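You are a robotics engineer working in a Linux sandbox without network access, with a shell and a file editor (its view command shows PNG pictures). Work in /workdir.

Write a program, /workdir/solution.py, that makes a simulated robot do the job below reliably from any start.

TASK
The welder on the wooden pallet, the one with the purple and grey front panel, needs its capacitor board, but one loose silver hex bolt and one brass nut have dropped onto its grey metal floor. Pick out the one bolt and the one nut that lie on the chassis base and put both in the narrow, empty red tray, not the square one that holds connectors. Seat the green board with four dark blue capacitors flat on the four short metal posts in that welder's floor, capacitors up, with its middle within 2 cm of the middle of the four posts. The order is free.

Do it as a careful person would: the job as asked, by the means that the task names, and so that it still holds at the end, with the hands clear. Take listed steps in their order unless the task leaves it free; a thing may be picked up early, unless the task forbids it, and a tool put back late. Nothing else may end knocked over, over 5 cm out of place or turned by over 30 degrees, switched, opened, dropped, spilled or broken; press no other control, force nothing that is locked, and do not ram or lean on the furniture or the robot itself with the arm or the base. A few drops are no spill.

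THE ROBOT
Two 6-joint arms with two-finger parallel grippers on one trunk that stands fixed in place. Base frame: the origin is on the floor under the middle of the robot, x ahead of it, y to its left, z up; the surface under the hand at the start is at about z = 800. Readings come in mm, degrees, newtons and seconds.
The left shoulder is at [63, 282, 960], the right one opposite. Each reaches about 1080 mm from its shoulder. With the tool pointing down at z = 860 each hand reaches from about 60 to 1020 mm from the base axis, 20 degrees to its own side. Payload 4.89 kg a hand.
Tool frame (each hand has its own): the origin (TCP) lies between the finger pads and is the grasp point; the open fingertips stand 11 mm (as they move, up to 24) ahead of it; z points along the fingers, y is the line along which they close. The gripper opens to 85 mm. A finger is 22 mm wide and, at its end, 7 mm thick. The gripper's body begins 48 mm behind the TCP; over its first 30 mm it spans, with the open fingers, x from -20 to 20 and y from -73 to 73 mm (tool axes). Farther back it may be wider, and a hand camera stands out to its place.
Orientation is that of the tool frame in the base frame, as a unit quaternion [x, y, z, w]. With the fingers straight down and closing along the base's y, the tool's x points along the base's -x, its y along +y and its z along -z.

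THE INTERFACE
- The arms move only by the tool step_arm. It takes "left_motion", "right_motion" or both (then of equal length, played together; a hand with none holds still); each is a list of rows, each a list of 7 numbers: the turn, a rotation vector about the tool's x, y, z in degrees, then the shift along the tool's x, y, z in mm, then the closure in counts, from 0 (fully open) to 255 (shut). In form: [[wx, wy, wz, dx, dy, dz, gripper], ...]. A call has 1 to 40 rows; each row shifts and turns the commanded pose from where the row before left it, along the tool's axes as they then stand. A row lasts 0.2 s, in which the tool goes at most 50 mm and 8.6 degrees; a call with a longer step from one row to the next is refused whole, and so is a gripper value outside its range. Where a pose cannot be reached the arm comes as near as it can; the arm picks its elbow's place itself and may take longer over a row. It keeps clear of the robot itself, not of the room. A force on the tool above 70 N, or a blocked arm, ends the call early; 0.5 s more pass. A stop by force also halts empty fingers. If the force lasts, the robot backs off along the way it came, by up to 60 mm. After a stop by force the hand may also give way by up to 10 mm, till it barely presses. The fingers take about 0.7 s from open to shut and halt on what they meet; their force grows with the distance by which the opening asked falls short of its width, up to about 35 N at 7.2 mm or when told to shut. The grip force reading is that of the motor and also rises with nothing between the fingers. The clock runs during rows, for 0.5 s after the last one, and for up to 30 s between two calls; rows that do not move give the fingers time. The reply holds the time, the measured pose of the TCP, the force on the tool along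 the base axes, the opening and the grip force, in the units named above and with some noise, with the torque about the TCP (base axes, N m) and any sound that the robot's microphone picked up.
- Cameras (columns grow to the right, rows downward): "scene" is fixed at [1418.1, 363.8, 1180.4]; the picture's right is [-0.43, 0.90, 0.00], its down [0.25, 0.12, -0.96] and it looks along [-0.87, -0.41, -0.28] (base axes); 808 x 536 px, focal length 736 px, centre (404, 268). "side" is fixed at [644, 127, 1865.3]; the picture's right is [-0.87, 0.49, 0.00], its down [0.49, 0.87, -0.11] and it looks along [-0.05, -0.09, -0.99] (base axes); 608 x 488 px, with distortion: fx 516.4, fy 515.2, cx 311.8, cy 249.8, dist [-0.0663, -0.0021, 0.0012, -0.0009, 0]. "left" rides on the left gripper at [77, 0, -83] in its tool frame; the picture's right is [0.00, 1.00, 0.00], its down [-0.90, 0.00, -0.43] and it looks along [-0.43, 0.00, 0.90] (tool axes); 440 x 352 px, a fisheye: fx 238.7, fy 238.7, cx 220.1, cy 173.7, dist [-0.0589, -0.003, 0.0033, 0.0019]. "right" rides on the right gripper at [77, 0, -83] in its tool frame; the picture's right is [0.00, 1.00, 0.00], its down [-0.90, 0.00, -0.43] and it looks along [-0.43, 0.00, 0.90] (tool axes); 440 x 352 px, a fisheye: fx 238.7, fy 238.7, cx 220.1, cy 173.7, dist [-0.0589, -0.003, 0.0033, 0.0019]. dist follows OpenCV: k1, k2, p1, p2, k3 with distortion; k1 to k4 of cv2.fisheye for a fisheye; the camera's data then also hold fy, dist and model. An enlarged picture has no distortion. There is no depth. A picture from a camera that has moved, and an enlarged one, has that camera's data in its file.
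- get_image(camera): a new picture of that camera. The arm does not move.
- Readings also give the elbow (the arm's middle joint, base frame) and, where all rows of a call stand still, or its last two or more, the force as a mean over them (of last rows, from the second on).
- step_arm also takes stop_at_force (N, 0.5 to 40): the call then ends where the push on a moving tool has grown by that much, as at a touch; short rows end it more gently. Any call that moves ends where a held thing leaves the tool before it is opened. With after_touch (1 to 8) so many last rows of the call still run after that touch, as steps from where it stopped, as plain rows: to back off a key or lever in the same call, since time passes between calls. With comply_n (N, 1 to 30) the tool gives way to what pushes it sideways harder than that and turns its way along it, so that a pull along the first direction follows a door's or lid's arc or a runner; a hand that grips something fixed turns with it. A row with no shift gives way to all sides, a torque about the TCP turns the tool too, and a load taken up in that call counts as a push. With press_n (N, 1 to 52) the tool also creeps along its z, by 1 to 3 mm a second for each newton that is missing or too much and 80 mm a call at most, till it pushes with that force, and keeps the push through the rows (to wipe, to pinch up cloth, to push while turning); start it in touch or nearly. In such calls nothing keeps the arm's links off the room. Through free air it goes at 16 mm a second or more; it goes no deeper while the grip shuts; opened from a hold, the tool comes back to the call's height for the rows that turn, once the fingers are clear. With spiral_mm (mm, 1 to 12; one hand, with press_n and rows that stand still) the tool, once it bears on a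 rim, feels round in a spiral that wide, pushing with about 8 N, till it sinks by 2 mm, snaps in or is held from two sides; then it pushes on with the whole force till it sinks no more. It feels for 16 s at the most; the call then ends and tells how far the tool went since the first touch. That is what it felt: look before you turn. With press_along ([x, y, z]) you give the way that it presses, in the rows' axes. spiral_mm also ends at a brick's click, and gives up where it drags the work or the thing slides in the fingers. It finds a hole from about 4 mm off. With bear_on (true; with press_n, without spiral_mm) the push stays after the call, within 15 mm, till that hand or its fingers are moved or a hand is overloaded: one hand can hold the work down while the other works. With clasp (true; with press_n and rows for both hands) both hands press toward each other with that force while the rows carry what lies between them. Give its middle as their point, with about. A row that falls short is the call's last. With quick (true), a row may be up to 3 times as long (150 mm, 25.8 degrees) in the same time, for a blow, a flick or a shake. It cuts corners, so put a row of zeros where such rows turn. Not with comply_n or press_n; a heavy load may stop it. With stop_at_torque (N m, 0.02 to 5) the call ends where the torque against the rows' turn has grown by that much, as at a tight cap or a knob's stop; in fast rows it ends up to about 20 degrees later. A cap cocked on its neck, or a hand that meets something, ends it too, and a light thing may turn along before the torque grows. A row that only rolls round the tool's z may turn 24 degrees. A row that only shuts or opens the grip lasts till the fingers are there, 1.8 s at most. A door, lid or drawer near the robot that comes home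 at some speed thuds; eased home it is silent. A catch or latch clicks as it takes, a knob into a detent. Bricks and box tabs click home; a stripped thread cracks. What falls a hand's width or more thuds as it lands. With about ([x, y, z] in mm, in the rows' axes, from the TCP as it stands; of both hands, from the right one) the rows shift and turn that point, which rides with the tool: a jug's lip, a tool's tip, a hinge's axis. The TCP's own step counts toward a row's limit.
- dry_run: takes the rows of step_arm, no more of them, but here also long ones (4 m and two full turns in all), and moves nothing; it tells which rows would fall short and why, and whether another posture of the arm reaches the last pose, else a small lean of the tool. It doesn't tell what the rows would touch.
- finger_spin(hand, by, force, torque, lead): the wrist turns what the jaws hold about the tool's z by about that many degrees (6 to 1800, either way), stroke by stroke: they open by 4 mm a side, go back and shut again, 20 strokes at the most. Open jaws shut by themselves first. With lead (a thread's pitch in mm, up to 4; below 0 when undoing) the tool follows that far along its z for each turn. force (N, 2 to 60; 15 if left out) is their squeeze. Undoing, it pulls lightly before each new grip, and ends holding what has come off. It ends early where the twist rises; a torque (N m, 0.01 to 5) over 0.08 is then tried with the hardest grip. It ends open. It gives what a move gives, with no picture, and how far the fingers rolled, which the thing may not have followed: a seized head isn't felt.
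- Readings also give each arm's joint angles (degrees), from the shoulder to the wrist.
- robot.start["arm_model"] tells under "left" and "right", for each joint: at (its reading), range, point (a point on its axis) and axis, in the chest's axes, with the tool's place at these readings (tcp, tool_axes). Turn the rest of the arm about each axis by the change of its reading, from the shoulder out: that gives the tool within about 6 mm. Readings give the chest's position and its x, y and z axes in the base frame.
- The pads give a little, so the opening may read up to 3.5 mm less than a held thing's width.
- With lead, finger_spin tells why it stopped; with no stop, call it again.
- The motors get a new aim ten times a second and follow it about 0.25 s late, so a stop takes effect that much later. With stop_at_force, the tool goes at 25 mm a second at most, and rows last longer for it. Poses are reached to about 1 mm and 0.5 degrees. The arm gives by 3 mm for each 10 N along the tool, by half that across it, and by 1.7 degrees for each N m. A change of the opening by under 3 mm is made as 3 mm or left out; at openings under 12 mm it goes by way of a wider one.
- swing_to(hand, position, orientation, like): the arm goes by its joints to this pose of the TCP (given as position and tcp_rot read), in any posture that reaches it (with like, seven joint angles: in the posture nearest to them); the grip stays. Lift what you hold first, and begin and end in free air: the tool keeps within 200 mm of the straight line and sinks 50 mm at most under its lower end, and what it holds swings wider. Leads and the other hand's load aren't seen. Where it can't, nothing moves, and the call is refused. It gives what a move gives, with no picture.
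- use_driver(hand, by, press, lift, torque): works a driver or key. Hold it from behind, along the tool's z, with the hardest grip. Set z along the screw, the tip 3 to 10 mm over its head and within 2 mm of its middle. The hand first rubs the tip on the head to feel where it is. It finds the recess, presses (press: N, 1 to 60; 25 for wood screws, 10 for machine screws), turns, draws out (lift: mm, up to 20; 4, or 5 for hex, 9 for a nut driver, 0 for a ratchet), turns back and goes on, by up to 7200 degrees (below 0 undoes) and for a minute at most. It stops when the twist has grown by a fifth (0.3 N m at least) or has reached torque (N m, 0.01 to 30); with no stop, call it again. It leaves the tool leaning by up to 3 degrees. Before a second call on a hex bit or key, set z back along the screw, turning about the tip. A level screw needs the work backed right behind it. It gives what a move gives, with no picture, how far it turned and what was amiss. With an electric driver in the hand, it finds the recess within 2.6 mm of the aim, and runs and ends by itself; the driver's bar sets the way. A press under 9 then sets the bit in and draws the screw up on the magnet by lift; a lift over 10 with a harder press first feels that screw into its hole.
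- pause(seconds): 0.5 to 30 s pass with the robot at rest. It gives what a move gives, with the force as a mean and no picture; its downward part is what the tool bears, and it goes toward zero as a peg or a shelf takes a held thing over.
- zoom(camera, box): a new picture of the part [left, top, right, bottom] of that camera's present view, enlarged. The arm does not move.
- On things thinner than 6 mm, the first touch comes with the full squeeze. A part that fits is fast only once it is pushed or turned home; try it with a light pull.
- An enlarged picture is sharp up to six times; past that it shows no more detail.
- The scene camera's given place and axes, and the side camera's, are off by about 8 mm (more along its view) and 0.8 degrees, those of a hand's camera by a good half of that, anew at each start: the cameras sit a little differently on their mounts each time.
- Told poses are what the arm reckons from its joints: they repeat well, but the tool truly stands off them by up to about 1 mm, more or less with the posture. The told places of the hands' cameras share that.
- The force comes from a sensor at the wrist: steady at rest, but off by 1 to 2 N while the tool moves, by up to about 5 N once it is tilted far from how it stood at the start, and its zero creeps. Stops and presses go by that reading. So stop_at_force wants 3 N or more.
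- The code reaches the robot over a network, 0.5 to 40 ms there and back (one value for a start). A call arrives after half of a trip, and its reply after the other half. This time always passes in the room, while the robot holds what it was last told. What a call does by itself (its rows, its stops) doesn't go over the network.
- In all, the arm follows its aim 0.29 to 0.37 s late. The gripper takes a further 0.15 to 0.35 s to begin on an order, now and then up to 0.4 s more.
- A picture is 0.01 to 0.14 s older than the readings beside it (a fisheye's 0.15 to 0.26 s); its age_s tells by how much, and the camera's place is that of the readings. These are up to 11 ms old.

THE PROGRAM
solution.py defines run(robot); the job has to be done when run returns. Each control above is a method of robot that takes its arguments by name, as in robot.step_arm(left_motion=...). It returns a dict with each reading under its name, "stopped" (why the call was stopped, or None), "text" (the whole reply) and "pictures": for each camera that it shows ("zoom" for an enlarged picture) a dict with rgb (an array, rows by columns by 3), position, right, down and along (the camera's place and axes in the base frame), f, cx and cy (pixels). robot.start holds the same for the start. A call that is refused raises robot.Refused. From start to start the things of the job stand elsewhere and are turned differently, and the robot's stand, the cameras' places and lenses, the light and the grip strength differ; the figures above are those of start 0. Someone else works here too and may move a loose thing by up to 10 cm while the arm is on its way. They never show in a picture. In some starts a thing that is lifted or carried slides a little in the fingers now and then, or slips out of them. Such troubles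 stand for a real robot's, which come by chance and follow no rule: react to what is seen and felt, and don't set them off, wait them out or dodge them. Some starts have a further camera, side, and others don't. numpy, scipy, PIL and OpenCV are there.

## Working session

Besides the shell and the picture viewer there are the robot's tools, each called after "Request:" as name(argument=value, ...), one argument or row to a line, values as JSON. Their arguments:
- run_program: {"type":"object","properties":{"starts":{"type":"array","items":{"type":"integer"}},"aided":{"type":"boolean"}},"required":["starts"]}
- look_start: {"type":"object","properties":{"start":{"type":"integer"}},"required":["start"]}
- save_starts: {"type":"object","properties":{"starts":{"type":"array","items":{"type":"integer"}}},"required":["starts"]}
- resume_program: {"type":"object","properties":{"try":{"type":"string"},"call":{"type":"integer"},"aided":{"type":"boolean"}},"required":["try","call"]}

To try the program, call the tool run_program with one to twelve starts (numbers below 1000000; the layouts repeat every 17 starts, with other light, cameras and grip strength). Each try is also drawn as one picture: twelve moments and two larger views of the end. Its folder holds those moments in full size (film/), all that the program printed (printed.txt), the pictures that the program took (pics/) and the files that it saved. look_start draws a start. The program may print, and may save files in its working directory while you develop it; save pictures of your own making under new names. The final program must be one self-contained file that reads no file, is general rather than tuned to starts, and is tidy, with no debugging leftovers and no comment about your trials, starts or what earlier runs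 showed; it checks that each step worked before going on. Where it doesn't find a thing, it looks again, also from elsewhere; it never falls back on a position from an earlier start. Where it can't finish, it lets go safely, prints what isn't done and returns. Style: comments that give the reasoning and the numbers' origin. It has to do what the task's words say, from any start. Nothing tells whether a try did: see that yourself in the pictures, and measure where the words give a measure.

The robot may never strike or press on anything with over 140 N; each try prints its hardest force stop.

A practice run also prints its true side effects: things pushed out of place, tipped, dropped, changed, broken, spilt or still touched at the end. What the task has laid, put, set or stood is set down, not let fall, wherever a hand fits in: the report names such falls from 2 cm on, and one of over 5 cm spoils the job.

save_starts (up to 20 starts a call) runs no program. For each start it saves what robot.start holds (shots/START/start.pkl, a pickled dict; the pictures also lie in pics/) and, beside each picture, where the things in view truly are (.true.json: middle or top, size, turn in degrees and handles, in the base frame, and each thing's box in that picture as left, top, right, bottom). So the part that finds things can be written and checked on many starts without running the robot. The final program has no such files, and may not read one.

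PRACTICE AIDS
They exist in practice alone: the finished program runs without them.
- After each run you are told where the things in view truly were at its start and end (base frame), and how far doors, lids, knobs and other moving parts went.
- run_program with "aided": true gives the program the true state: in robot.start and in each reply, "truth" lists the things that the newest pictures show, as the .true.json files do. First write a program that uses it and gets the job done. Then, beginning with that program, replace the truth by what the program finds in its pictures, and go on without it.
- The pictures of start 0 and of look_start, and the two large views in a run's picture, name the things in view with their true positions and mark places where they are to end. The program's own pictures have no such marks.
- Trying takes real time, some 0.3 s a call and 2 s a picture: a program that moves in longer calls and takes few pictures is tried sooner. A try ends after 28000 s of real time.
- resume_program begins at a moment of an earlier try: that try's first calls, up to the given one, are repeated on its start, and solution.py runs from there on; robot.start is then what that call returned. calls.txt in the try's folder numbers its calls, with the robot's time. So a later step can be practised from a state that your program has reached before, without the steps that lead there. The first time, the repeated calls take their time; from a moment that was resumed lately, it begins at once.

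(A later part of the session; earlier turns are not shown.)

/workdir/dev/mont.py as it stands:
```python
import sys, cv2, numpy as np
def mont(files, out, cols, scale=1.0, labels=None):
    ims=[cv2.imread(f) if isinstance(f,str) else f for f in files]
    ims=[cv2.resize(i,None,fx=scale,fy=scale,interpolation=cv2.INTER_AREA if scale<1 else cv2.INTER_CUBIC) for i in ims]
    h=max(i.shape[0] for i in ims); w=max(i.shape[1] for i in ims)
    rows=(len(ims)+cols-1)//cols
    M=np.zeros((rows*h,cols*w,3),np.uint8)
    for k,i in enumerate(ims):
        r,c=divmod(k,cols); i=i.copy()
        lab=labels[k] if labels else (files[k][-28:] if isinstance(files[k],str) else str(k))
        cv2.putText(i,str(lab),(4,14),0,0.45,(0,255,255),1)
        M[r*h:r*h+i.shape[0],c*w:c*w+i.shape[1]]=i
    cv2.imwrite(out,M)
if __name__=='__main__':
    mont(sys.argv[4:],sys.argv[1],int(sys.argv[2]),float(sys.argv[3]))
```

View /workdir/dev/m1.png

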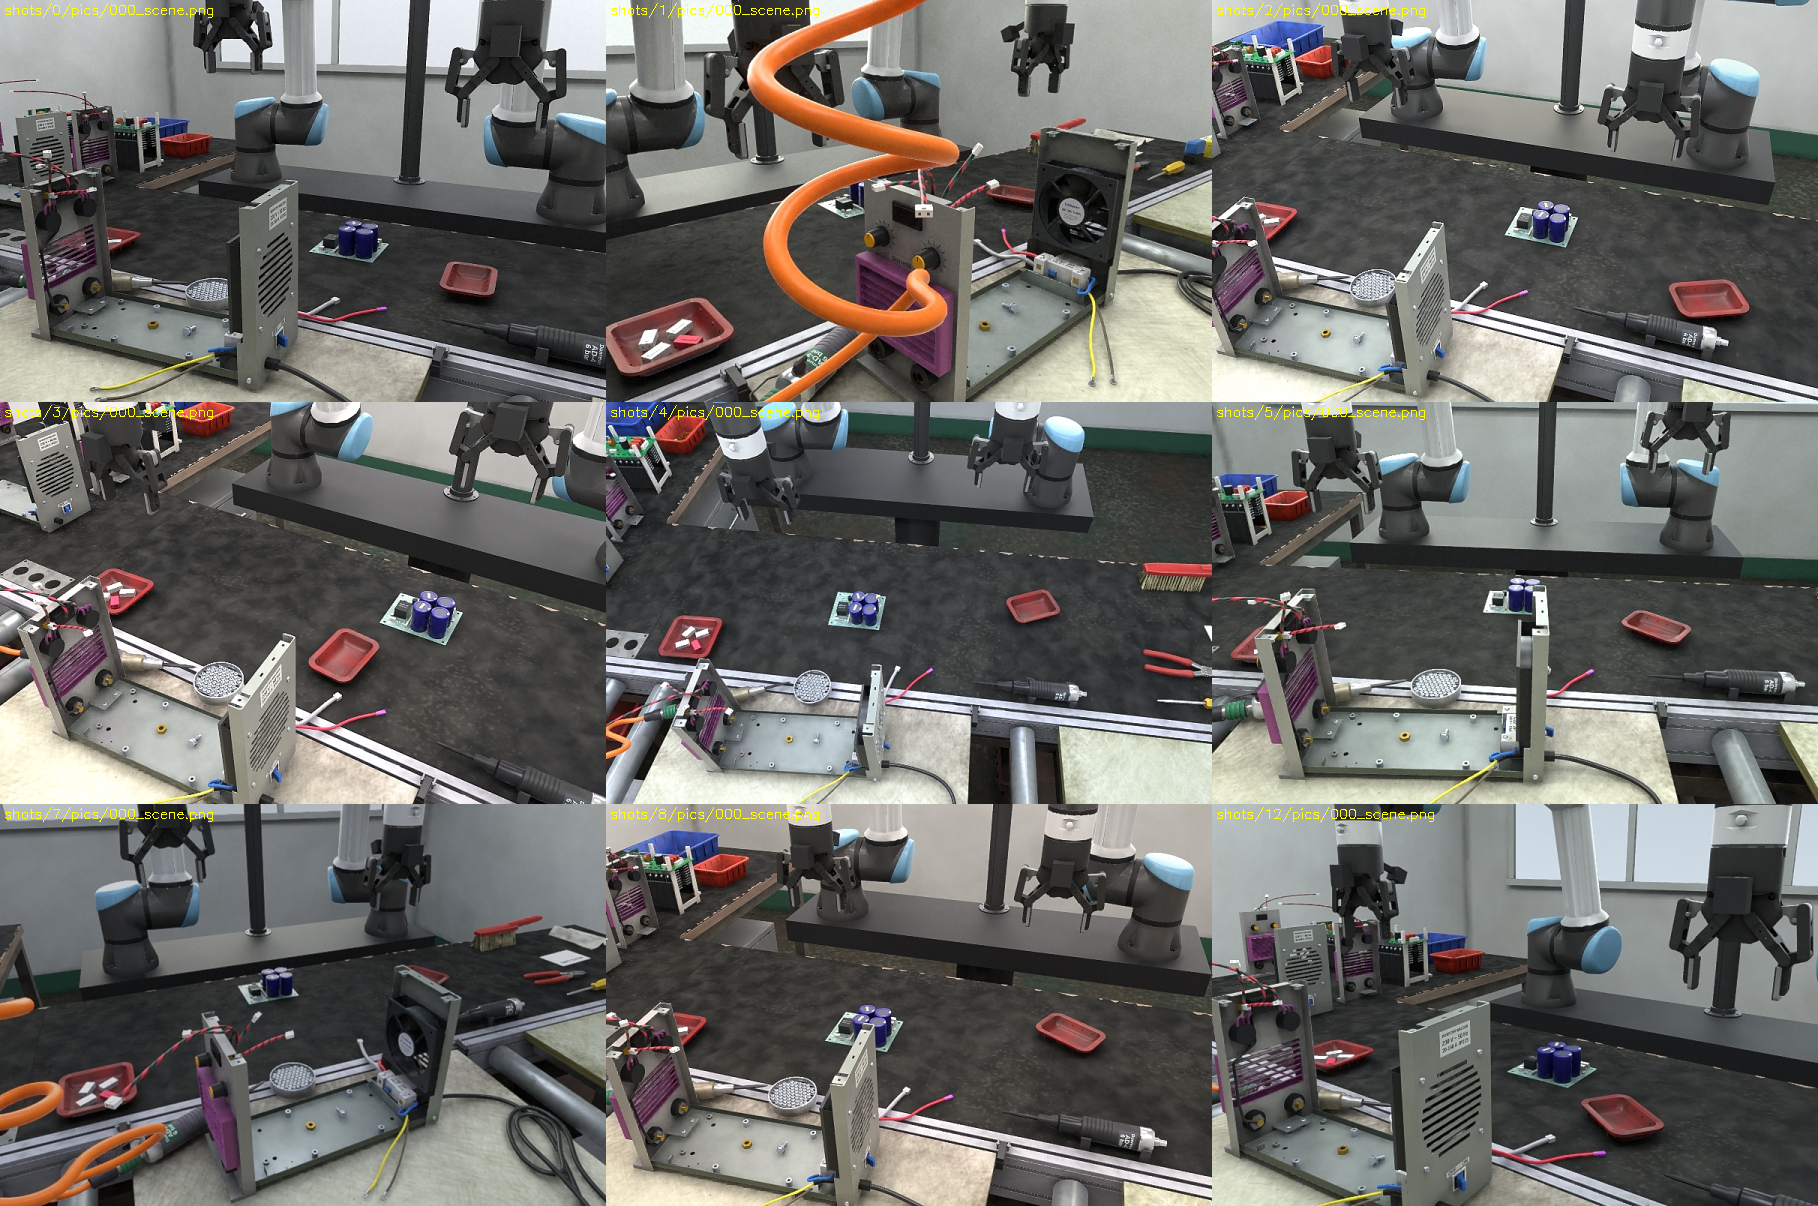

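View /workdir/dev/m2.png

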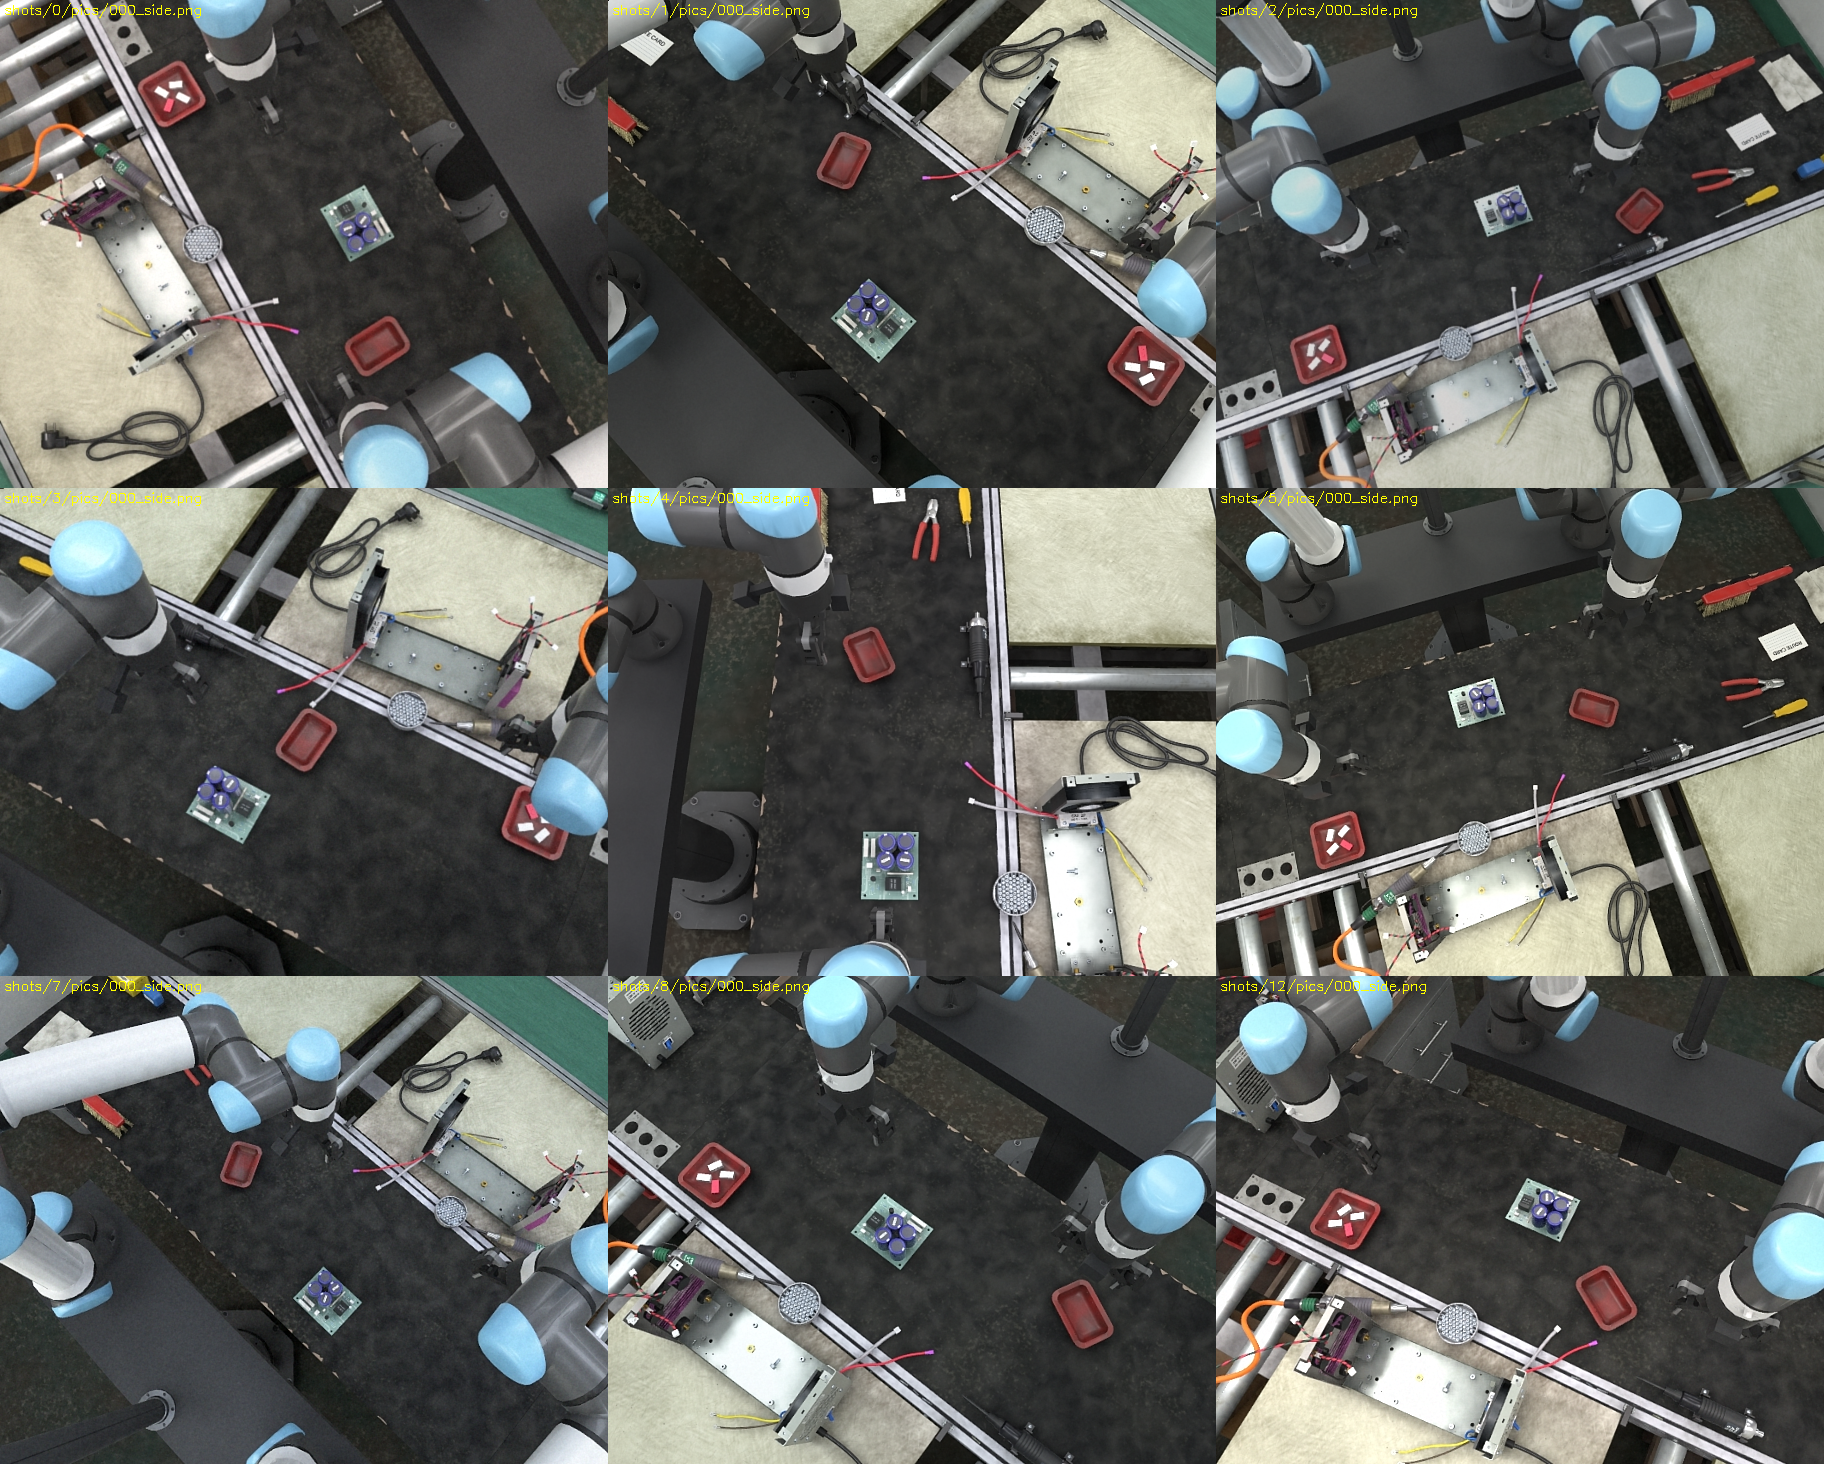

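View /workdir/dev/m3.png

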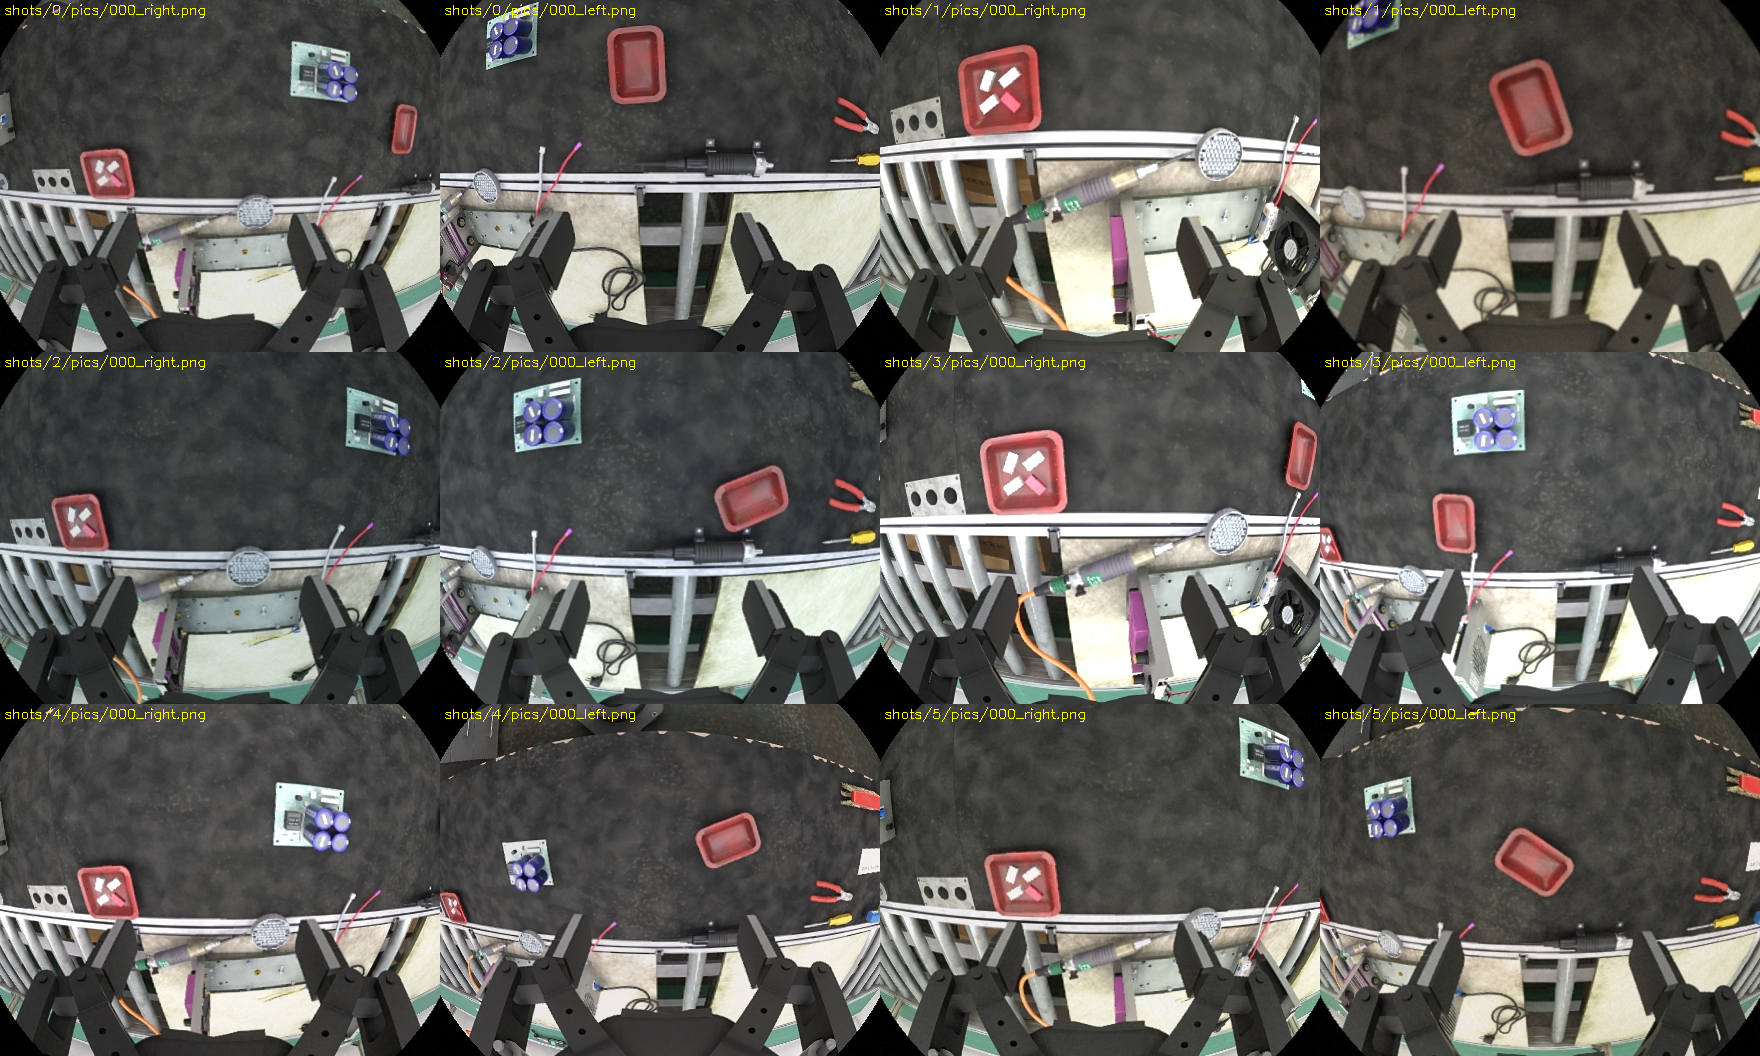

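Request:
save_starts(
  starts=[17,18,19,20,21,22,23,24,25,26,1000,1001,1002,50003,50004,777777,999990,123456,654321,31337],
)

```text
shots/17: start.pkl, pics/000_scene.true.json, pics/000_right.true.json, pics/000_left.true.json, pics/000_side.true.json
shots/18: start.pkl, pics/000_scene.true.json, pics/000_right.true.json, pics/000_left.true.json, pics/000_side.true.json
shots/19: start.pkl, pics/000_scene.true.json, pics/000_right.true.json, pics/000_left.true.json, pics/000_side.true.json
shots/20: start.pkl, pics/000_scene.true.json, pics/000_right.true.json, pics/000_left.true.json, pics/000_side.true.json
shots/21: start.pkl, pics/000_scene.true.json, pics/000_right.true.json, pics/000_left.true.json, pics/000_side.true.json
shots/22: start.pkl, pics/000_scene.true.json, pics/000_right.true.json, pics/000_left.true.json, pics/000_side.true.json
shots/23: start.pkl, pics/000_scene.true.json, pics/000_right.true.json, pics/000_left.true.json, pics/000_side.true.json
shots/24: start.pkl, pics/000_scene.true.json, pics/000_right.true.json, pics/000_left.true.json, pics/000_side.true.json
shots/25: start.pkl, pics/000_scene.true.json, pics/000_right.true.json, pics/000_left.true.json, pics/000_side.true.json
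shots/26: start.pkl, pics/000_scene.true.json, pics/000_right.true.json, pics/000_left.true.json, pics/000_side.true.json
shots/1000: start.pkl, pics/000_scene.true.json, pics/000_right.true.json, pics/000_left.true.json, pics/000_side.true.json
shots/1001: start.pkl, pics/000_scene.true.json, pics/000_right.true.json, pics/000_left.true.json, pics/000_side.true.json
shots/1002: start.pkl, pics/000_scene.true.json, pics/000_right.true.json, pics/000_left.true.json, pics/000_side.true.json
shots/50003: start.pkl, pics/000_scene.true.json, pics/000_right.true.json, pics/000_left.true.json, pics/000_side.true.json
shots/50004: start.pkl, pics/000_scene.true.json, pics/000_right.true.json, pics/000_left.true.json, pics/000_side.true.json
shots/777777: start.pkl, pics/000_scene.true.json, pics/000_right.true.json, pics/000_left.true.json, pics/000_side.true.json
shots/999990: start.pkl, pics/000_scene.true.json, pics/000_right.true.json, pics/000_left.true.json, pics/000_side.true.json
shots/123456: start.pkl, pics/000_scene.true.json, pics/000_right.true.json, pics/000_left.true.json, pics/000_side.true.json
shots/654321: start.pkl, pics/000_scene.true.json, pics/000_right.true.json, pics/000_left.true.json, pics/000_side.true.json
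shots/31337: start.pkl, pics/000_scene.true.json, pics/000_right.true.json, pics/000_left.true.json, pics/000_side.true.json
```

```bash
cd /workdir; cat > dev/list2.py <<'E'
import pickle, json, glob, sys
import numpy as np
np.set_printoptions(suppress=True, precision=0)
for s in sorted((int(p.split('/')[-1]) for p in glob.glob('shots/*')),key=lambda s:(s%17,s)):
    st=pickle.load(open(f'shots/{s}/start.pkl','rb'))
    T={}
    for f in glob.glob(f'shots/{s}/pics/*.true.json'):
        for t in json.load(open(f))['things']: T[t['name']]=t
    g=lambda n:(T[n].get('centre',T[n].get('top'))[:2],T[n]['yaw']) if n in T else None
    P=st['pictures']
    print(s%17,s,'side' in P, st['left_position'],st['right_position'], P['scene']['position'],P['scene']['f'],P['left']['f'],P['right']['f'],P['left']['rgb'].shape[:2], g('hex bolt'),g('red bolt tray'),g('capacitor board'))
E
python3 dev/list2.py
```

```text
0 0 True [661.1, 298.4, 1087.2] [574.0, -168.1, 1141.2] [1418.  364. 1180.] 736.3 238.7 238.7 (352, 440) ([897.0, -47.0], -90.0) ([576.0, 268.0], 93.0) ([486.0, 30.0], -90.0)
0 17 True [588.4, 291.2, 1141.1] [692.9, -295.1, 1050.3] [1293. -467. 1205.] 648.2 238.7 238.7 (352, 440) ([897.0, -47.0], -90.0) ([576.0, 268.0], 93.0) ([486.0, 30.0], -90.0)
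1 1 True [591.0, 269.5, 1037.6] [698.9, -320.0, 1033.0] [1213. -563. 1164.] 679.3 238.7 238.7 (352, 440) ([847.0, -97.0], -90.0) ([568.0, 259.0], 109.0) ([369.0, -10.0], -90.0)
1 18 True [501.7, 250.2, 1127.8] [529.8, -182.3, 1142.4] [1417.  -41. 1238.] 672.6 238.7 238.7 (352, 440) ([847.0, -97.0], -90.0) ([568.0, 259.0], 109.0) ([369.0, -10.0], -90.0)
2 2 True [613.3, 273.6, 1067.8] [612.6, -188.5, 1088.1] [1406.  326. 1479.] 736.3 238.7 238.7 (352, 440) ([897.0, -97.0], -90.0) ([639.0, 416.0], -155.0) ([505.0, 88.0], -90.0)
2 19 True [509.5, 234.3, 1098.6] [609.1, -273.6, 1080.8] [1525.  148. 1144.] 736.3 238.7 238.7 (352, 440) ([897.0, -97.0], -90.0) ([639.0, 416.0], -155.0) ([505.0, 88.0], -90.0)
2 123456 True [547.6, 250.9, 1067.8] [533.6, -172.2, 1067.4] [1548.   86. 1167.] 736.3 238.7 238.7 (352, 440) ([897.0, -97.0], -90.0) ([639.0, 416.0], -155.0) ([505.0, 88.0], -90.0)
3 3 True [531.4, 178.4, 1124.8] [702.2, -348.1, 1044.8] [1255.  273. 1444.] 736.3 238.7 238.7 (352, 440) ([897.0, -97.0], -90.0) ([635.0, 13.0], 84.0) ([454.0, 87.0], -90.0)
3 20 True [654.0, 245.7, 1073.0] [513.9, -223.6, 1135.3] [1306.  308. 1435.] 736.3 238.7 238.7 (352, 440) ([897.0, -97.0], -90.0) ([635.0, 13.0], 84.0) ([454.0, 87.0], -90.0)
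4 4 True [514.3, 222.3, 1143.1] [616.4, -240.3, 1097.1] [1267.  127. 1670.] 590.5 238.7 238.7 (352, 440) ([947.0, -97.0], -90.0) ([553.0, 348.0], 24.0) ([606.0, -84.0], -90.0)
4 21 True [560.0, 265.4, 1087.2] [595.5, -264.4, 1065.2] [1464. -210. 1310.] 601.8 238.7 238.7 (352, 440) ([947.0, -97.0], -90.0) ([553.0, 348.0], 24.0) ([606.0, -84.0], -90.0)
5 5 True [543.4, 259.4, 1109.0] [660.8, -327.1, 1052.7] [1474.   43. 1285.] 660.7 238.7 238.7 (352, 440) ([947.0, -97.0], -90.0) ([613.0, 244.0], 145.0) ([503.0, -40.0], -90.0)
5 22 True [544.2, 262.1, 1070.2] [512.7, -227.5, 1138.5] [1504. -156. 1192.] 670.3 238.7 238.7 (352, 440) ([947.0, -97.0], -90.0) ([613.0, 244.0], 145.0) ([503.0, -40.0], -90.0)
6 6 True [524.6, 198.0, 1045.0] [570.9, -232.3, 1078.0] [1451.  -17. 1295.] 659.3 238.7 238.7 (352, 440) ([897.0, -47.0], -90.0) ([603.0, 374.0], 145.0) ([540.0, -15.0], -90.0)
6 23 True [645.8, 382.7, 1081.0] [654.8, -307.6, 1060.7] [1435. -230. 1146.] 697.2 238.7 238.7 (352, 440) ([897.0, -47.0], -90.0) ([603.0, 374.0], 145.0) ([540.0, -15.0], -90.0)
6 31337 True [589.9, 302.7, 1047.9] [515.1, -221.0, 1033.8] [1476.  -16. 1229.] 685.4 238.7 238.7 (352, 440) ([897.0, -47.0], -90.0) ([603.0, 374.0], 145.0) ([540.0, -15.0], -90.0)
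6 50003 True [572.0, 202.9, 1103.9] [582.8, -178.9, 1102.3] [ 461. -689. 1307.] 722.6 238.7 238.7 (352, 440) ([897.0, -47.0], -90.0) ([603.0, 374.0], 145.0) ([540.0, -15.0], -90.0)
7 7 True [549.0, 115.8, 1049.2] [538.3, -324.3, 1131.6] [1310. -391. 1288.] 584.9 238.7 238.7 (352, 440) ([847.0, -147.0], -90.0) ([462.0, 284.0], -63.0) ([363.0, -111.0], -90.0)
7 24 True [537.0, 160.7, 1141.4] [540.1, -268.9, 1068.4] [1400.  -65. 1326.] 639.6 238.7 238.7 (352, 440) ([847.0, -147.0], -90.0) ([462.0, 284.0], -63.0) ([363.0, -111.0], -90.0)
7 50004 True [525.9, 194.9, 1064.3] [568.6, -372.3, 1095.9] [1396.  221. 1157.] 736.3 238.7 238.7 (352, 440) ([847.0, -147.0], -90.0) ([462.0, 284.0], -63.0) ([363.0, -111.0], -90.0)
8 8 True [527.7, 189.0, 1040.6] [557.1, -246.4, 1037.7] [1442.  200. 1428.] 736.3 238.7 238.7 (352, 440) ([947.0, -147.0], -90.0) ([528.0, 247.0], 151.0) ([613.0, -142.0], -90.0)
8 25 True [600.6, 154.0, 1038.1] [495.3, -263.4, 1110.8] [ 530. -877. 1130.] 736.3 238.7 238.7 (352, 440) ([947.0, -147.0], -90.0) ([528.0, 247.0], 151.0) ([613.0, -142.0], -90.0)
8 654321 True [628.6, 208.2, 1087.4] [523.9, -307.3, 1134.3] [1505. -145. 1274.] 674.5 238.7 238.7 (352, 440) ([947.0, -147.0], -90.0) ([528.0, 247.0], 151.0) ([613.0, -142.0], -90.0)
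9 9 True [523.7, 200.0, 1086.2] [514.7, -221.2, 1058.1] [1246. -414. 1262.] 605.8 238.7 238.7 (352, 440) ([847.0, -47.0], -90.0) ([445.0, 331.0], -55.0) ([394.0, -16.0], -90.0)
9 26 True [656.5, 371.6, 1095.0] [632.8, -276.3, 1033.7] [1400.  139. 1218.] 702.5 238.7 238.7 (352, 440) ([847.0, -47.0], -90.0) ([445.0, 331.0], -55.0) ([394.0, -16.0], -90.0)
10 10 True [683.4, 325.8, 1067.0] [562.0, -196.7, 1099.8] [1415.  212. 1249.] 736.3 238.7 238.7 (352, 440) ([847.0, -97.0], -90.0) ([517.0, 200.0], 131.0) ([439.0, 55.0], -90.0)
10 777777 True [555.2, 235.8, 1133.0] [551.7, -235.2, 1124.1] [1365.  325. 1160.] 736.3 238.7 238.7 (352, 440) ([847.0, -97.0], -90.0) ([517.0, 200.0], 131.0) ([439.0, 55.0], -90.0)
11 11 True [611.1, 237.6, 1139.7] [505.1, -243.2, 1135.9] [1366.  376. 1211.] 736.3 238.7 238.7 (352, 440) ([897.0, -97.0], -90.0) ([495.0, 188.0], 66.0) ([491.0, -2.0], -90.0)
12 12 True [654.4, 194.1, 1035.7] [651.3, -435.8, 1044.8] [1302.  340. 1163.] 736.3 238.7 238.7 (352, 440) ([897.0, -147.0], -90.0) ([619.0, 50.0], -36.0) ([491.0, -143.0], -90.0)
13 13 True [514.6, 220.1, 1090.5] [639.5, -341.0, 1058.8] [1388.  -39. 1170.] 681.3 238.7 238.7 (352, 440) ([847.0, -47.0], -90.0) ([578.0, 221.0], 75.0) ([485.0, -44.0], -90.0)
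14 14 True [521.6, 204.4, 1092.4] [546.5, -238.7, 1051.4] [1526.  140. 1170.] 736.3 238.7 238.7 (352, 440) ([897.0, -147.0], -90.0) ([603.0, 288.0], 13.0) ([562.0, -28.0], -90.0)
14 1000 True [516.2, 220.1, 1136.3] [522.8, -204.0, 1089.1] [1500.  203. 1243.] 736.3 238.7 238.7 (352, 440) ([897.0, -147.0], -90.0) ([603.0, 288.0], 13.0) ([562.0, -28.0], -90.0)
15 15 True [528.2, 189.2, 1117.9] [533.8, -172.6, 1141.9] [1414.  371. 1163.] 736.3 238.7 238.7 (352, 440) ([847.0, -97.0], -90.0) ([447.0, 314.0], -53.0) ([350.0, -8.0], -90.0)
15 1001 True [679.8, 326.9, 1072.7] [492.7, -266.9, 1131.3] [1460. -248. 1803.] 695.7 238.7 238.7 (352, 440) ([847.0, -97.0], -90.0) ([447.0, 314.0], -53.0) ([350.0, -8.0], -90.0)
16 16 True [516.1, 218.6, 1111.8] [520.1, -209.2, 1078.2] [1447.  -52. 1344.] 647.8 238.7 238.7 (352, 440) ([897.0, -97.0], -90.0) ([592.0, 320.0], -153.0) ([522.0, -57.0], -90.0)
16 1002 True [539.0, 154.9, 1134.0] [652.9, -326.3, 1084.1] [1226. -595. 1122.] 693.3 238.7 238.7 (352, 440) ([897.0, -97.0], -90.0) ([592.0, 320.0], -153.0) ([522.0, -57.0], -90.0)
16 999990 True [602.8, 291.3, 1055.0] [580.6, -211.3, 1096.6] [1165. -303. 1600.] 488.1 238.7 238.7 (352, 440) ([897.0, -97.0], -90.0) ([592.0, 320.0], -153.0) ([522.0, -57.0], -90.0)
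```

```bash
cd /workdir; cat > dev/base.py <<'E'
import pickle
import numpy as np, cv2
from scipy.spatial.transform import Rotation as Rot
np.set_printoptions(suppress=True, precision=2, linewidth=160)
DOWN = np.diag([-1.0, 1.0, -1.0])
def orient(yaw=0, lean=0, az=None):
    az = yaw if az is None else az
    axis = np.array([np.sin(np.radians(az)), -np.cos(np.radians(az)), 0])
    return Rot.from_rotvec(axis*np.radians(lean)).as_matrix() @ Rot.from_euler('z', yaw, degrees=True).as_matrix() @ DOWN
class Arm:
    def __init__(s, robot, side):
        s.r=robot; s.side=side; s.grip=0; s.read(robot.start); s.cp=s.p.copy(); s.cR=s.R.copy()
    def read(s, rep):
        s.rep=rep; s.p=np.array(rep[s.side+'_position'],float); s.R=Rot.from_quat(rep[s.side+'_tcp_rot']).as_matrix()
    def rows(s,p,R,mm=40,deg=7):
        w=Rot.from_matrix(s.cR.T@R).as_rotvec(); d=np.array(p,float)-s.cp
        n=max(1,int(np.ceil(max(np.linalg.norm(d)/mm,np.degrees(np.linalg.norm(w))/deg))))
        out=[]; Rk=s.cR
        for k in range(n):
            out.append([*np.degrees(w/n),*(Rk.T@d/n),s.grip]); Rk=Rk@Rot.from_rotvec(w/n).as_matrix()
        return [[float(v) for v in r] for r in out]
    def go(s,p,R=None,mm=40,deg=7,**kw):
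        R=s.cR if R is None else R
        rows=s.rows(p,R,mm,deg)
        for i in range(0,len(rows),40):
            rep=s.r.step_arm(**{s.side+'_motion':rows[i:i+40]},**kw); s.read(rep)
            if rep['stopped']: break
        s.cp=np.array(p,float); s.cR=R
        print('go',s.side,np.array(p,float),'->',s.p,'err deg %.2f'%np.degrees(Rot.from_matrix(R.T@s.R).magnitude()),rep['stopped'],list(rep['pictures']),'F',rep[s.side+'_force'],'w',rep[s.side+'_grip_width'],'t',rep['time'],rep[s.side+'_joint angles'])
        if rep['stopped']: s.cp=s.p.copy(); s.cR=s.R.copy()
        return rep
    def setgrip(s,g):
        s.grip=g; rep=s.r.step_arm(**{s.side+'_motion':[[0,0,0,0,0,0,g]]*2}); s.read(rep)
        print('grip',g,rep[s.side+'_grip_width'],rep[s.side+'_grasp_force'],rep[s.side+'_force'],s.p,rep['time']); return rep
def truth(rep):
    t=rep.get('truth'); 
    if isinstance(t,dict): t=t.get('things',t)
    return {x['name']:x for x in t}
E
cat > dev/e1.py <<'E'
def run(robot):
    T=truth(robot.start)
    P=np.array(T['welder chassis board standoffs']['top']); B=np.array(T['capacitor board']['centre']); Y=np.array(T['red bolt tray']['centre'])
    a=Arm(robot,'right'); l=Arm(robot,'left')
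    rep=l.go([450,600,1150]); print(rep['text'])
    a.go([a.p[0],a.p[1],1150])
    a.go([P[0]-150,P[1],1120],orient(0,0))
    rep=robot.get_image(camera='right'); print(rep['text'])
    rep=robot.zoom(camera='right',box=[140,110,300,238]); print(rep['text']); print({k:(v.shape if k=='rgb' else v) for k,v in rep['pictures']['zoom'].items()})
    a.go([P[0]-90,P[1],980],orient(4,0))
    robot.get_image(camera='right')
    rep=robot.zoom(camera='right',box=[100,70,340,262]);print({k:(v.shape if k=='rgb' else v) for k,v in rep['pictures']['zoom'].items()})
    robot.zoom(camera='right',box=[180,130,260,194])
    robot.get_image(camera='scene'); robot.get_image(camera='side')
    a.go([P[0]-200,P[1],1050],orient(0,0))
    a.go([B[0]+20,B[1],950],orient(0,0))
    robot.get_image(camera='right')
    robot.zoom(camera='right',box=[120,40,320,200])
    a.go([B[0]-30,B[1],950],orient(0,0))
    robot.zoom(camera='right',box=[120,80,320,240])
    for g in (60,120,180,220,255): a.setgrip(g)
    robot.get_image(camera='right')
    robot.zoom(camera='right',box=[160,150,280,270])
    print(robot.dry_run(right_motion=a.rows([960,-100,830],orient(0,0),mm=200))['text'])
E
cat dev/base.py dev/e1.py > solution.py
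```

```text
(no output)
```

Request:
run_program(
  starts=[4],
  aided=true,
)

```text
start 4: the program ran to its end; ended at 20 s after 25 calls; force stops 0; side effects: none; picture: runs/003_start4/film.png
truly, at the start (base frame, mm): hex bolt middle [947.0, -97.0, 814.0], turned -90.0 degrees; red bolt tray middle [553.0, 348.0, 811.0], turned 24.0 degrees; brass nut middle [956.0, -152.0, 813.0], turned -90.0 degrees; capacitor board middle [606.0, -84.0, 825.0], turned -90.0 degrees; welder chassis board standoffs top [961.0, -116.0, 820.0], turned -86.0 degrees; current knob middle [937.0, -296.0, 960.0], turned to 0.0 degrees (shut -135.0, open 135.0); driver bit middle [844.0, -214.0, 818.0], slid to 0.0 (shut 0.0, open 3.0); current twisted wires middle [970.0, -278.0, 1015.0]; connector housing middle [728.0, -436.0, 808.0], turned -56.0 degrees; current wire connector middle [969.0, -314.0, 1022.0], turned -105.0 degrees; connector housing middle [762.0, -436.0, 808.0], turned 44.0 degrees; screw dish middle [837.0, -136.0, 810.0], turned -90.0 degrees; red connector tray middle [745.0, -452.0, 811.0], turned -88.0 degrees; connector housing middle [728.0, -470.0, 808.0], turned -25.0 degrees; lamp twisted wires middle [993.0, -232.0, 1002.0]; lamp wire connector middle [994.0, -198.0, 1009.0], turned -113.0 degrees
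truly, at the end (base frame, mm): hex bolt middle [947.0, -97.0, 814.0], turned -90.0 degrees; red bolt tray middle [553.0, 348.0, 811.0], turned 24.0 degrees; brass nut middle [956.0, -152.0, 813.0], turned -90.0 degrees; capacitor board middle [606.0, -84.0, 825.0], turned -90.0 degrees; welder chassis board standoffs top [961.0, -116.0, 820.0], turned -86.0 degrees; sleeved lead connector middle [762.0, 39.0, 803.0], turned 162.0 degrees; screw dish middle [837.0, -136.0, 810.0], turned -90.0 degrees; spade terminal middle [758.0, 112.0, 803.0], turned 134.0 degrees; sleeved lead middle [847.0, 19.0, 814.0]; red lead middle [839.0, 46.0, 817.0]; driver bit middle [844.0, -214.0, 818.0], slid to 0.0 (shut 0.0, open 3.0); hand brush middle [410.0, 770.0, 839.0], turned -86.0 degrees; welder chassis middle [958.0, -112.0, 910.0], turned -86.0 degrees; connector housing middle [728.0, -436.0, 808.0], turned -56.0 degrees; breaker toggle middle [955.0, 47.0, 838.0], turned to -25.0 degrees (shut -25.0, open 25.0); connector housing middle [762.0, -436.0, 808.0], turned 44.0 degrees
truly, parts that move: current knob turns from -135 (shut) to 135 (open) degrees: 0 at the start, 0 to 0 on the way, 0 at the end; driver bit slides from 0 (shut) to 3 (open) mm: 0 at the start, 0 to 0 on the way, 0 at the end; fan rotor turns from 0 (shut) to 360 (open) degrees: -0 at the start, -0 to -0 on the way, -0 at the end; breaker toggle turns from -25 (shut) to 25 (open) degrees: -25 at the start, -25 to -25 on the way, -25 at the end
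-43.2, -11.4, 0.0, 99.1, 87.7, 89.8, -43.2]
left_elbow: [4.0, 358.0, 1376.9]
right_position: [616.5, -240.1, 1097.1]
right_tcp_rot: [0.0, 1.0, 0.0, 0.0]
right_force: [-0.2, 0.1, 0.2]
right_moment: [-0.01, -0.03, 0.0]
right_grip_width: 85.2
right_grasp_force: 0.0
right_joint angles: [4.7, 10.7, 0.0, 84.9, 95.6, 90.0, 4.7]
right_elbow: [137.9, -407.1, 1378.0]
left joints allow a turn about the tool's z of: [130.0, -210.0]
chest position: [0.0, 0.2, 960.0]
chest axes: [[1.0, 0.0001, 0.0], [-0.0001, 1.0, -0.0001], [0.0, 0.0001, 1.0]]
go right [ 616.4 -240.3 1150. ] -> [ 616.3 -240.2 1150.4] err deg 0.00 None [] F [0.2, 0.2, -0.2] w 85.2 t 3.9 [4.7, 10.5, 0.0, 77.4, 87.9, 90.0, 4.7]
go right [ 811. -116. 1120.] -> [ 810.9 -115.6 1119.7] err deg 0.00 None [] F [-1.3, 0.6, -0.1] w 85.2 t 5.9 [12.6, 51.2, 0.0, 18.5, 69.7, 90.0, 12.6]
taken
2.55 times; it has an f, cx and cy of its own
{'position': array([ 733.4, -115.4, 1202.8]), 'right': array([ 0.,  1., -0.]), 'down': array([0.9 , 0.  , 0.43]), 'along': array([ 0.43, -0.  , -0.9 ]), 'f': 607.7, 'cx': 220.2, 'cy': 218.9, 'age_s': 0.22, 'rgb': (440, 440, 3)}
go right [ 871. -116.  980.] -> [ 870.7 -115.9  980.1] err deg 0.37 None [] F [-0.9, 1.0, -0.4] w 85.2 t 7.5 [11.7, 59.9, 0.0, 22.9, 82.5, 90.0, 7.6]
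{'position': array([ 794. , -121.4, 1062.7]), 'right': array([-0.07,  1.  , -0.  ]), 'down': array([0.9 , 0.07, 0.43]), 'along': array([ 0.42,  0.03, -0.9 ]), 'f': 357.0, 'cx': 220.0, 'cy': 236.2, 'age_s': 0.238, 'rgb': (440, 440, 3)}
go right [ 761. -116. 1050.] -> [ 760.8 -116.5 1049.7] err deg 0.11 None [] F [-0.2, 1.3, 0.3] w 85.2 t 9.2 [13.3, 37.7, 0.0, 53.0, 90.7, 90.0, 13.3]
go right [626. -84. 950.] -> [625.8 -84.1 950.2] err deg 0.00 None [] F [-0.1, 0.3, 0.3] w 85.2 t 10.9 [18.9, 25.5, 0.0, 87.3, 112.8, 90.0, 19.0]
go right [576. -84. 950.] -> [576.3 -84.1 949.7] err deg 0.00 None [] F [-0.6, 0.7, -0.7] w 85.2 t 12.1 [20.5, 20.2, 0.0, 95.0, 115.2, 90.0, 20.5]
grip 60 65.2 0.0 [-0.2, 1.0, -0.6] [576.3 -84.1 949.9] 13.7
grip 120 45.2 0.1 [-0.4, 0.9, -0.4] [576.3 -84.  949.8] 15.2
grip 180 25.2 0.0 [-0.7, 0.8, -0.5] [576.3 -84.  949.8] 16.7
grip 220 11.2 0.0 [-0.3, 0.6, -0.6] [576.3 -84.  949.8] 18.2
grip 255 0.0 32.4 [-0.4, 0.5, -0.2] [576.3 -84.1 949.8] 19.6
right hand would fall short: row 3 (row 3: joint 3 at its end (1 is at the shoulder); short by 42.0 mm and 0.0 degrees; no clear posture reaches the last pose from here; it does with the tool turned by [21.0, -21.0, 0.0] degrees about the base axes)
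```

```bash
cd /workdir; ls -R runs/003_start4 | head -70; cat runs/003_start4/calls.txt | cut -c1-200; head -12 runs/003_start4/printed.txt; python3 dev/mont.py dev/m1.png 3 1.3 $(ls runs/003_start4/pics/*.png | grep -v -e scene -e side -e 000_)
```

```text
runs/003_start4:
calls.txt
film
film.png
pics
printed.txt
solution.py

runs/003_start4/film:
00_0s.png
01_0s.png
02_6s.png
03_6s.png
04_8s.png
05_8s.png
06_14s.png
07_14s.png
08_20s.png
09_20s.png
10_20s.png
11_20s.png

runs/003_start4/pics:
000_left.json
000_left.png
000_right.json
000_right.png
000_scene.json
000_scene.png
000_side.json
000_side.png
005_right.json
005_right.png
006_zoom.json
006_zoom.png
008_right.json
008_right.png
009_zoom.json
009_zoom.png
010_zoom.json
010_zoom.png
011_scene.json
011_scene.png
012_side.json
012_side.png
015_right.json
015_right.png
016_zoom.json
016_zoom.png
018_zoom.json
018_zoom.png
026_right.json
026_right.png
027_zoom.json
027_zoom.png
1 2.8 s step_arm
2 3.9 s step_arm
3 5.9 s step_arm
4 5.9 s get_image
5 6.0 s zoom
6 7.5 s step_arm
7 7.5 s get_image
8 7.5 s zoom
9 7.6 s zoom
10 7.6 s get_image
11 7.7 s get_image
12 9.2 s step_arm
13 10.9 s step_arm
14 10.9 s get_image
15 11.0 s zoom
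16 12.1 s step_arm
17 12.1 s zoom
18 13.7 s step_arm
19 15.2 s step_arm
20 16.7 s step_arm
21 18.2 s step_arm
22 19.6 s step_arm
23 19.6 s get_image
24 19.6 s zoom
25 19.6 s dry_run
go left [ 450.  600. 1150.] -> [ 449.3  600.7 1149.9] err deg 0.26 None [] F [-0.3, -0.3, 0.3] w 85.2 t 2.8 [-43.2, -11.4, 0.0, 99.1, 87.7, 89.8, -43.2]
time: 2.8
left_position: [449.3, 600.7, 1149.9]
left_tcp_rot: [0.001, 1.0, -0.002, 0.001]
left_force: [-0.3, -0.3, 0.3]
left_moment: [0.05, -0.06, 0.01]
left_grip_width: 85.2
left_grasp_force: 0.1
left_joint angles: [-43.2, -11.4, 0.0, 99.1, 87.7, 89.8, -43.2]
left_elbow: [4.0, 358.0, 1376.9]
right_position: [616.5, -240.1, 1097.1]
right_tcp_rot: [0.0, 1.0, 0.0, 0.0]
```

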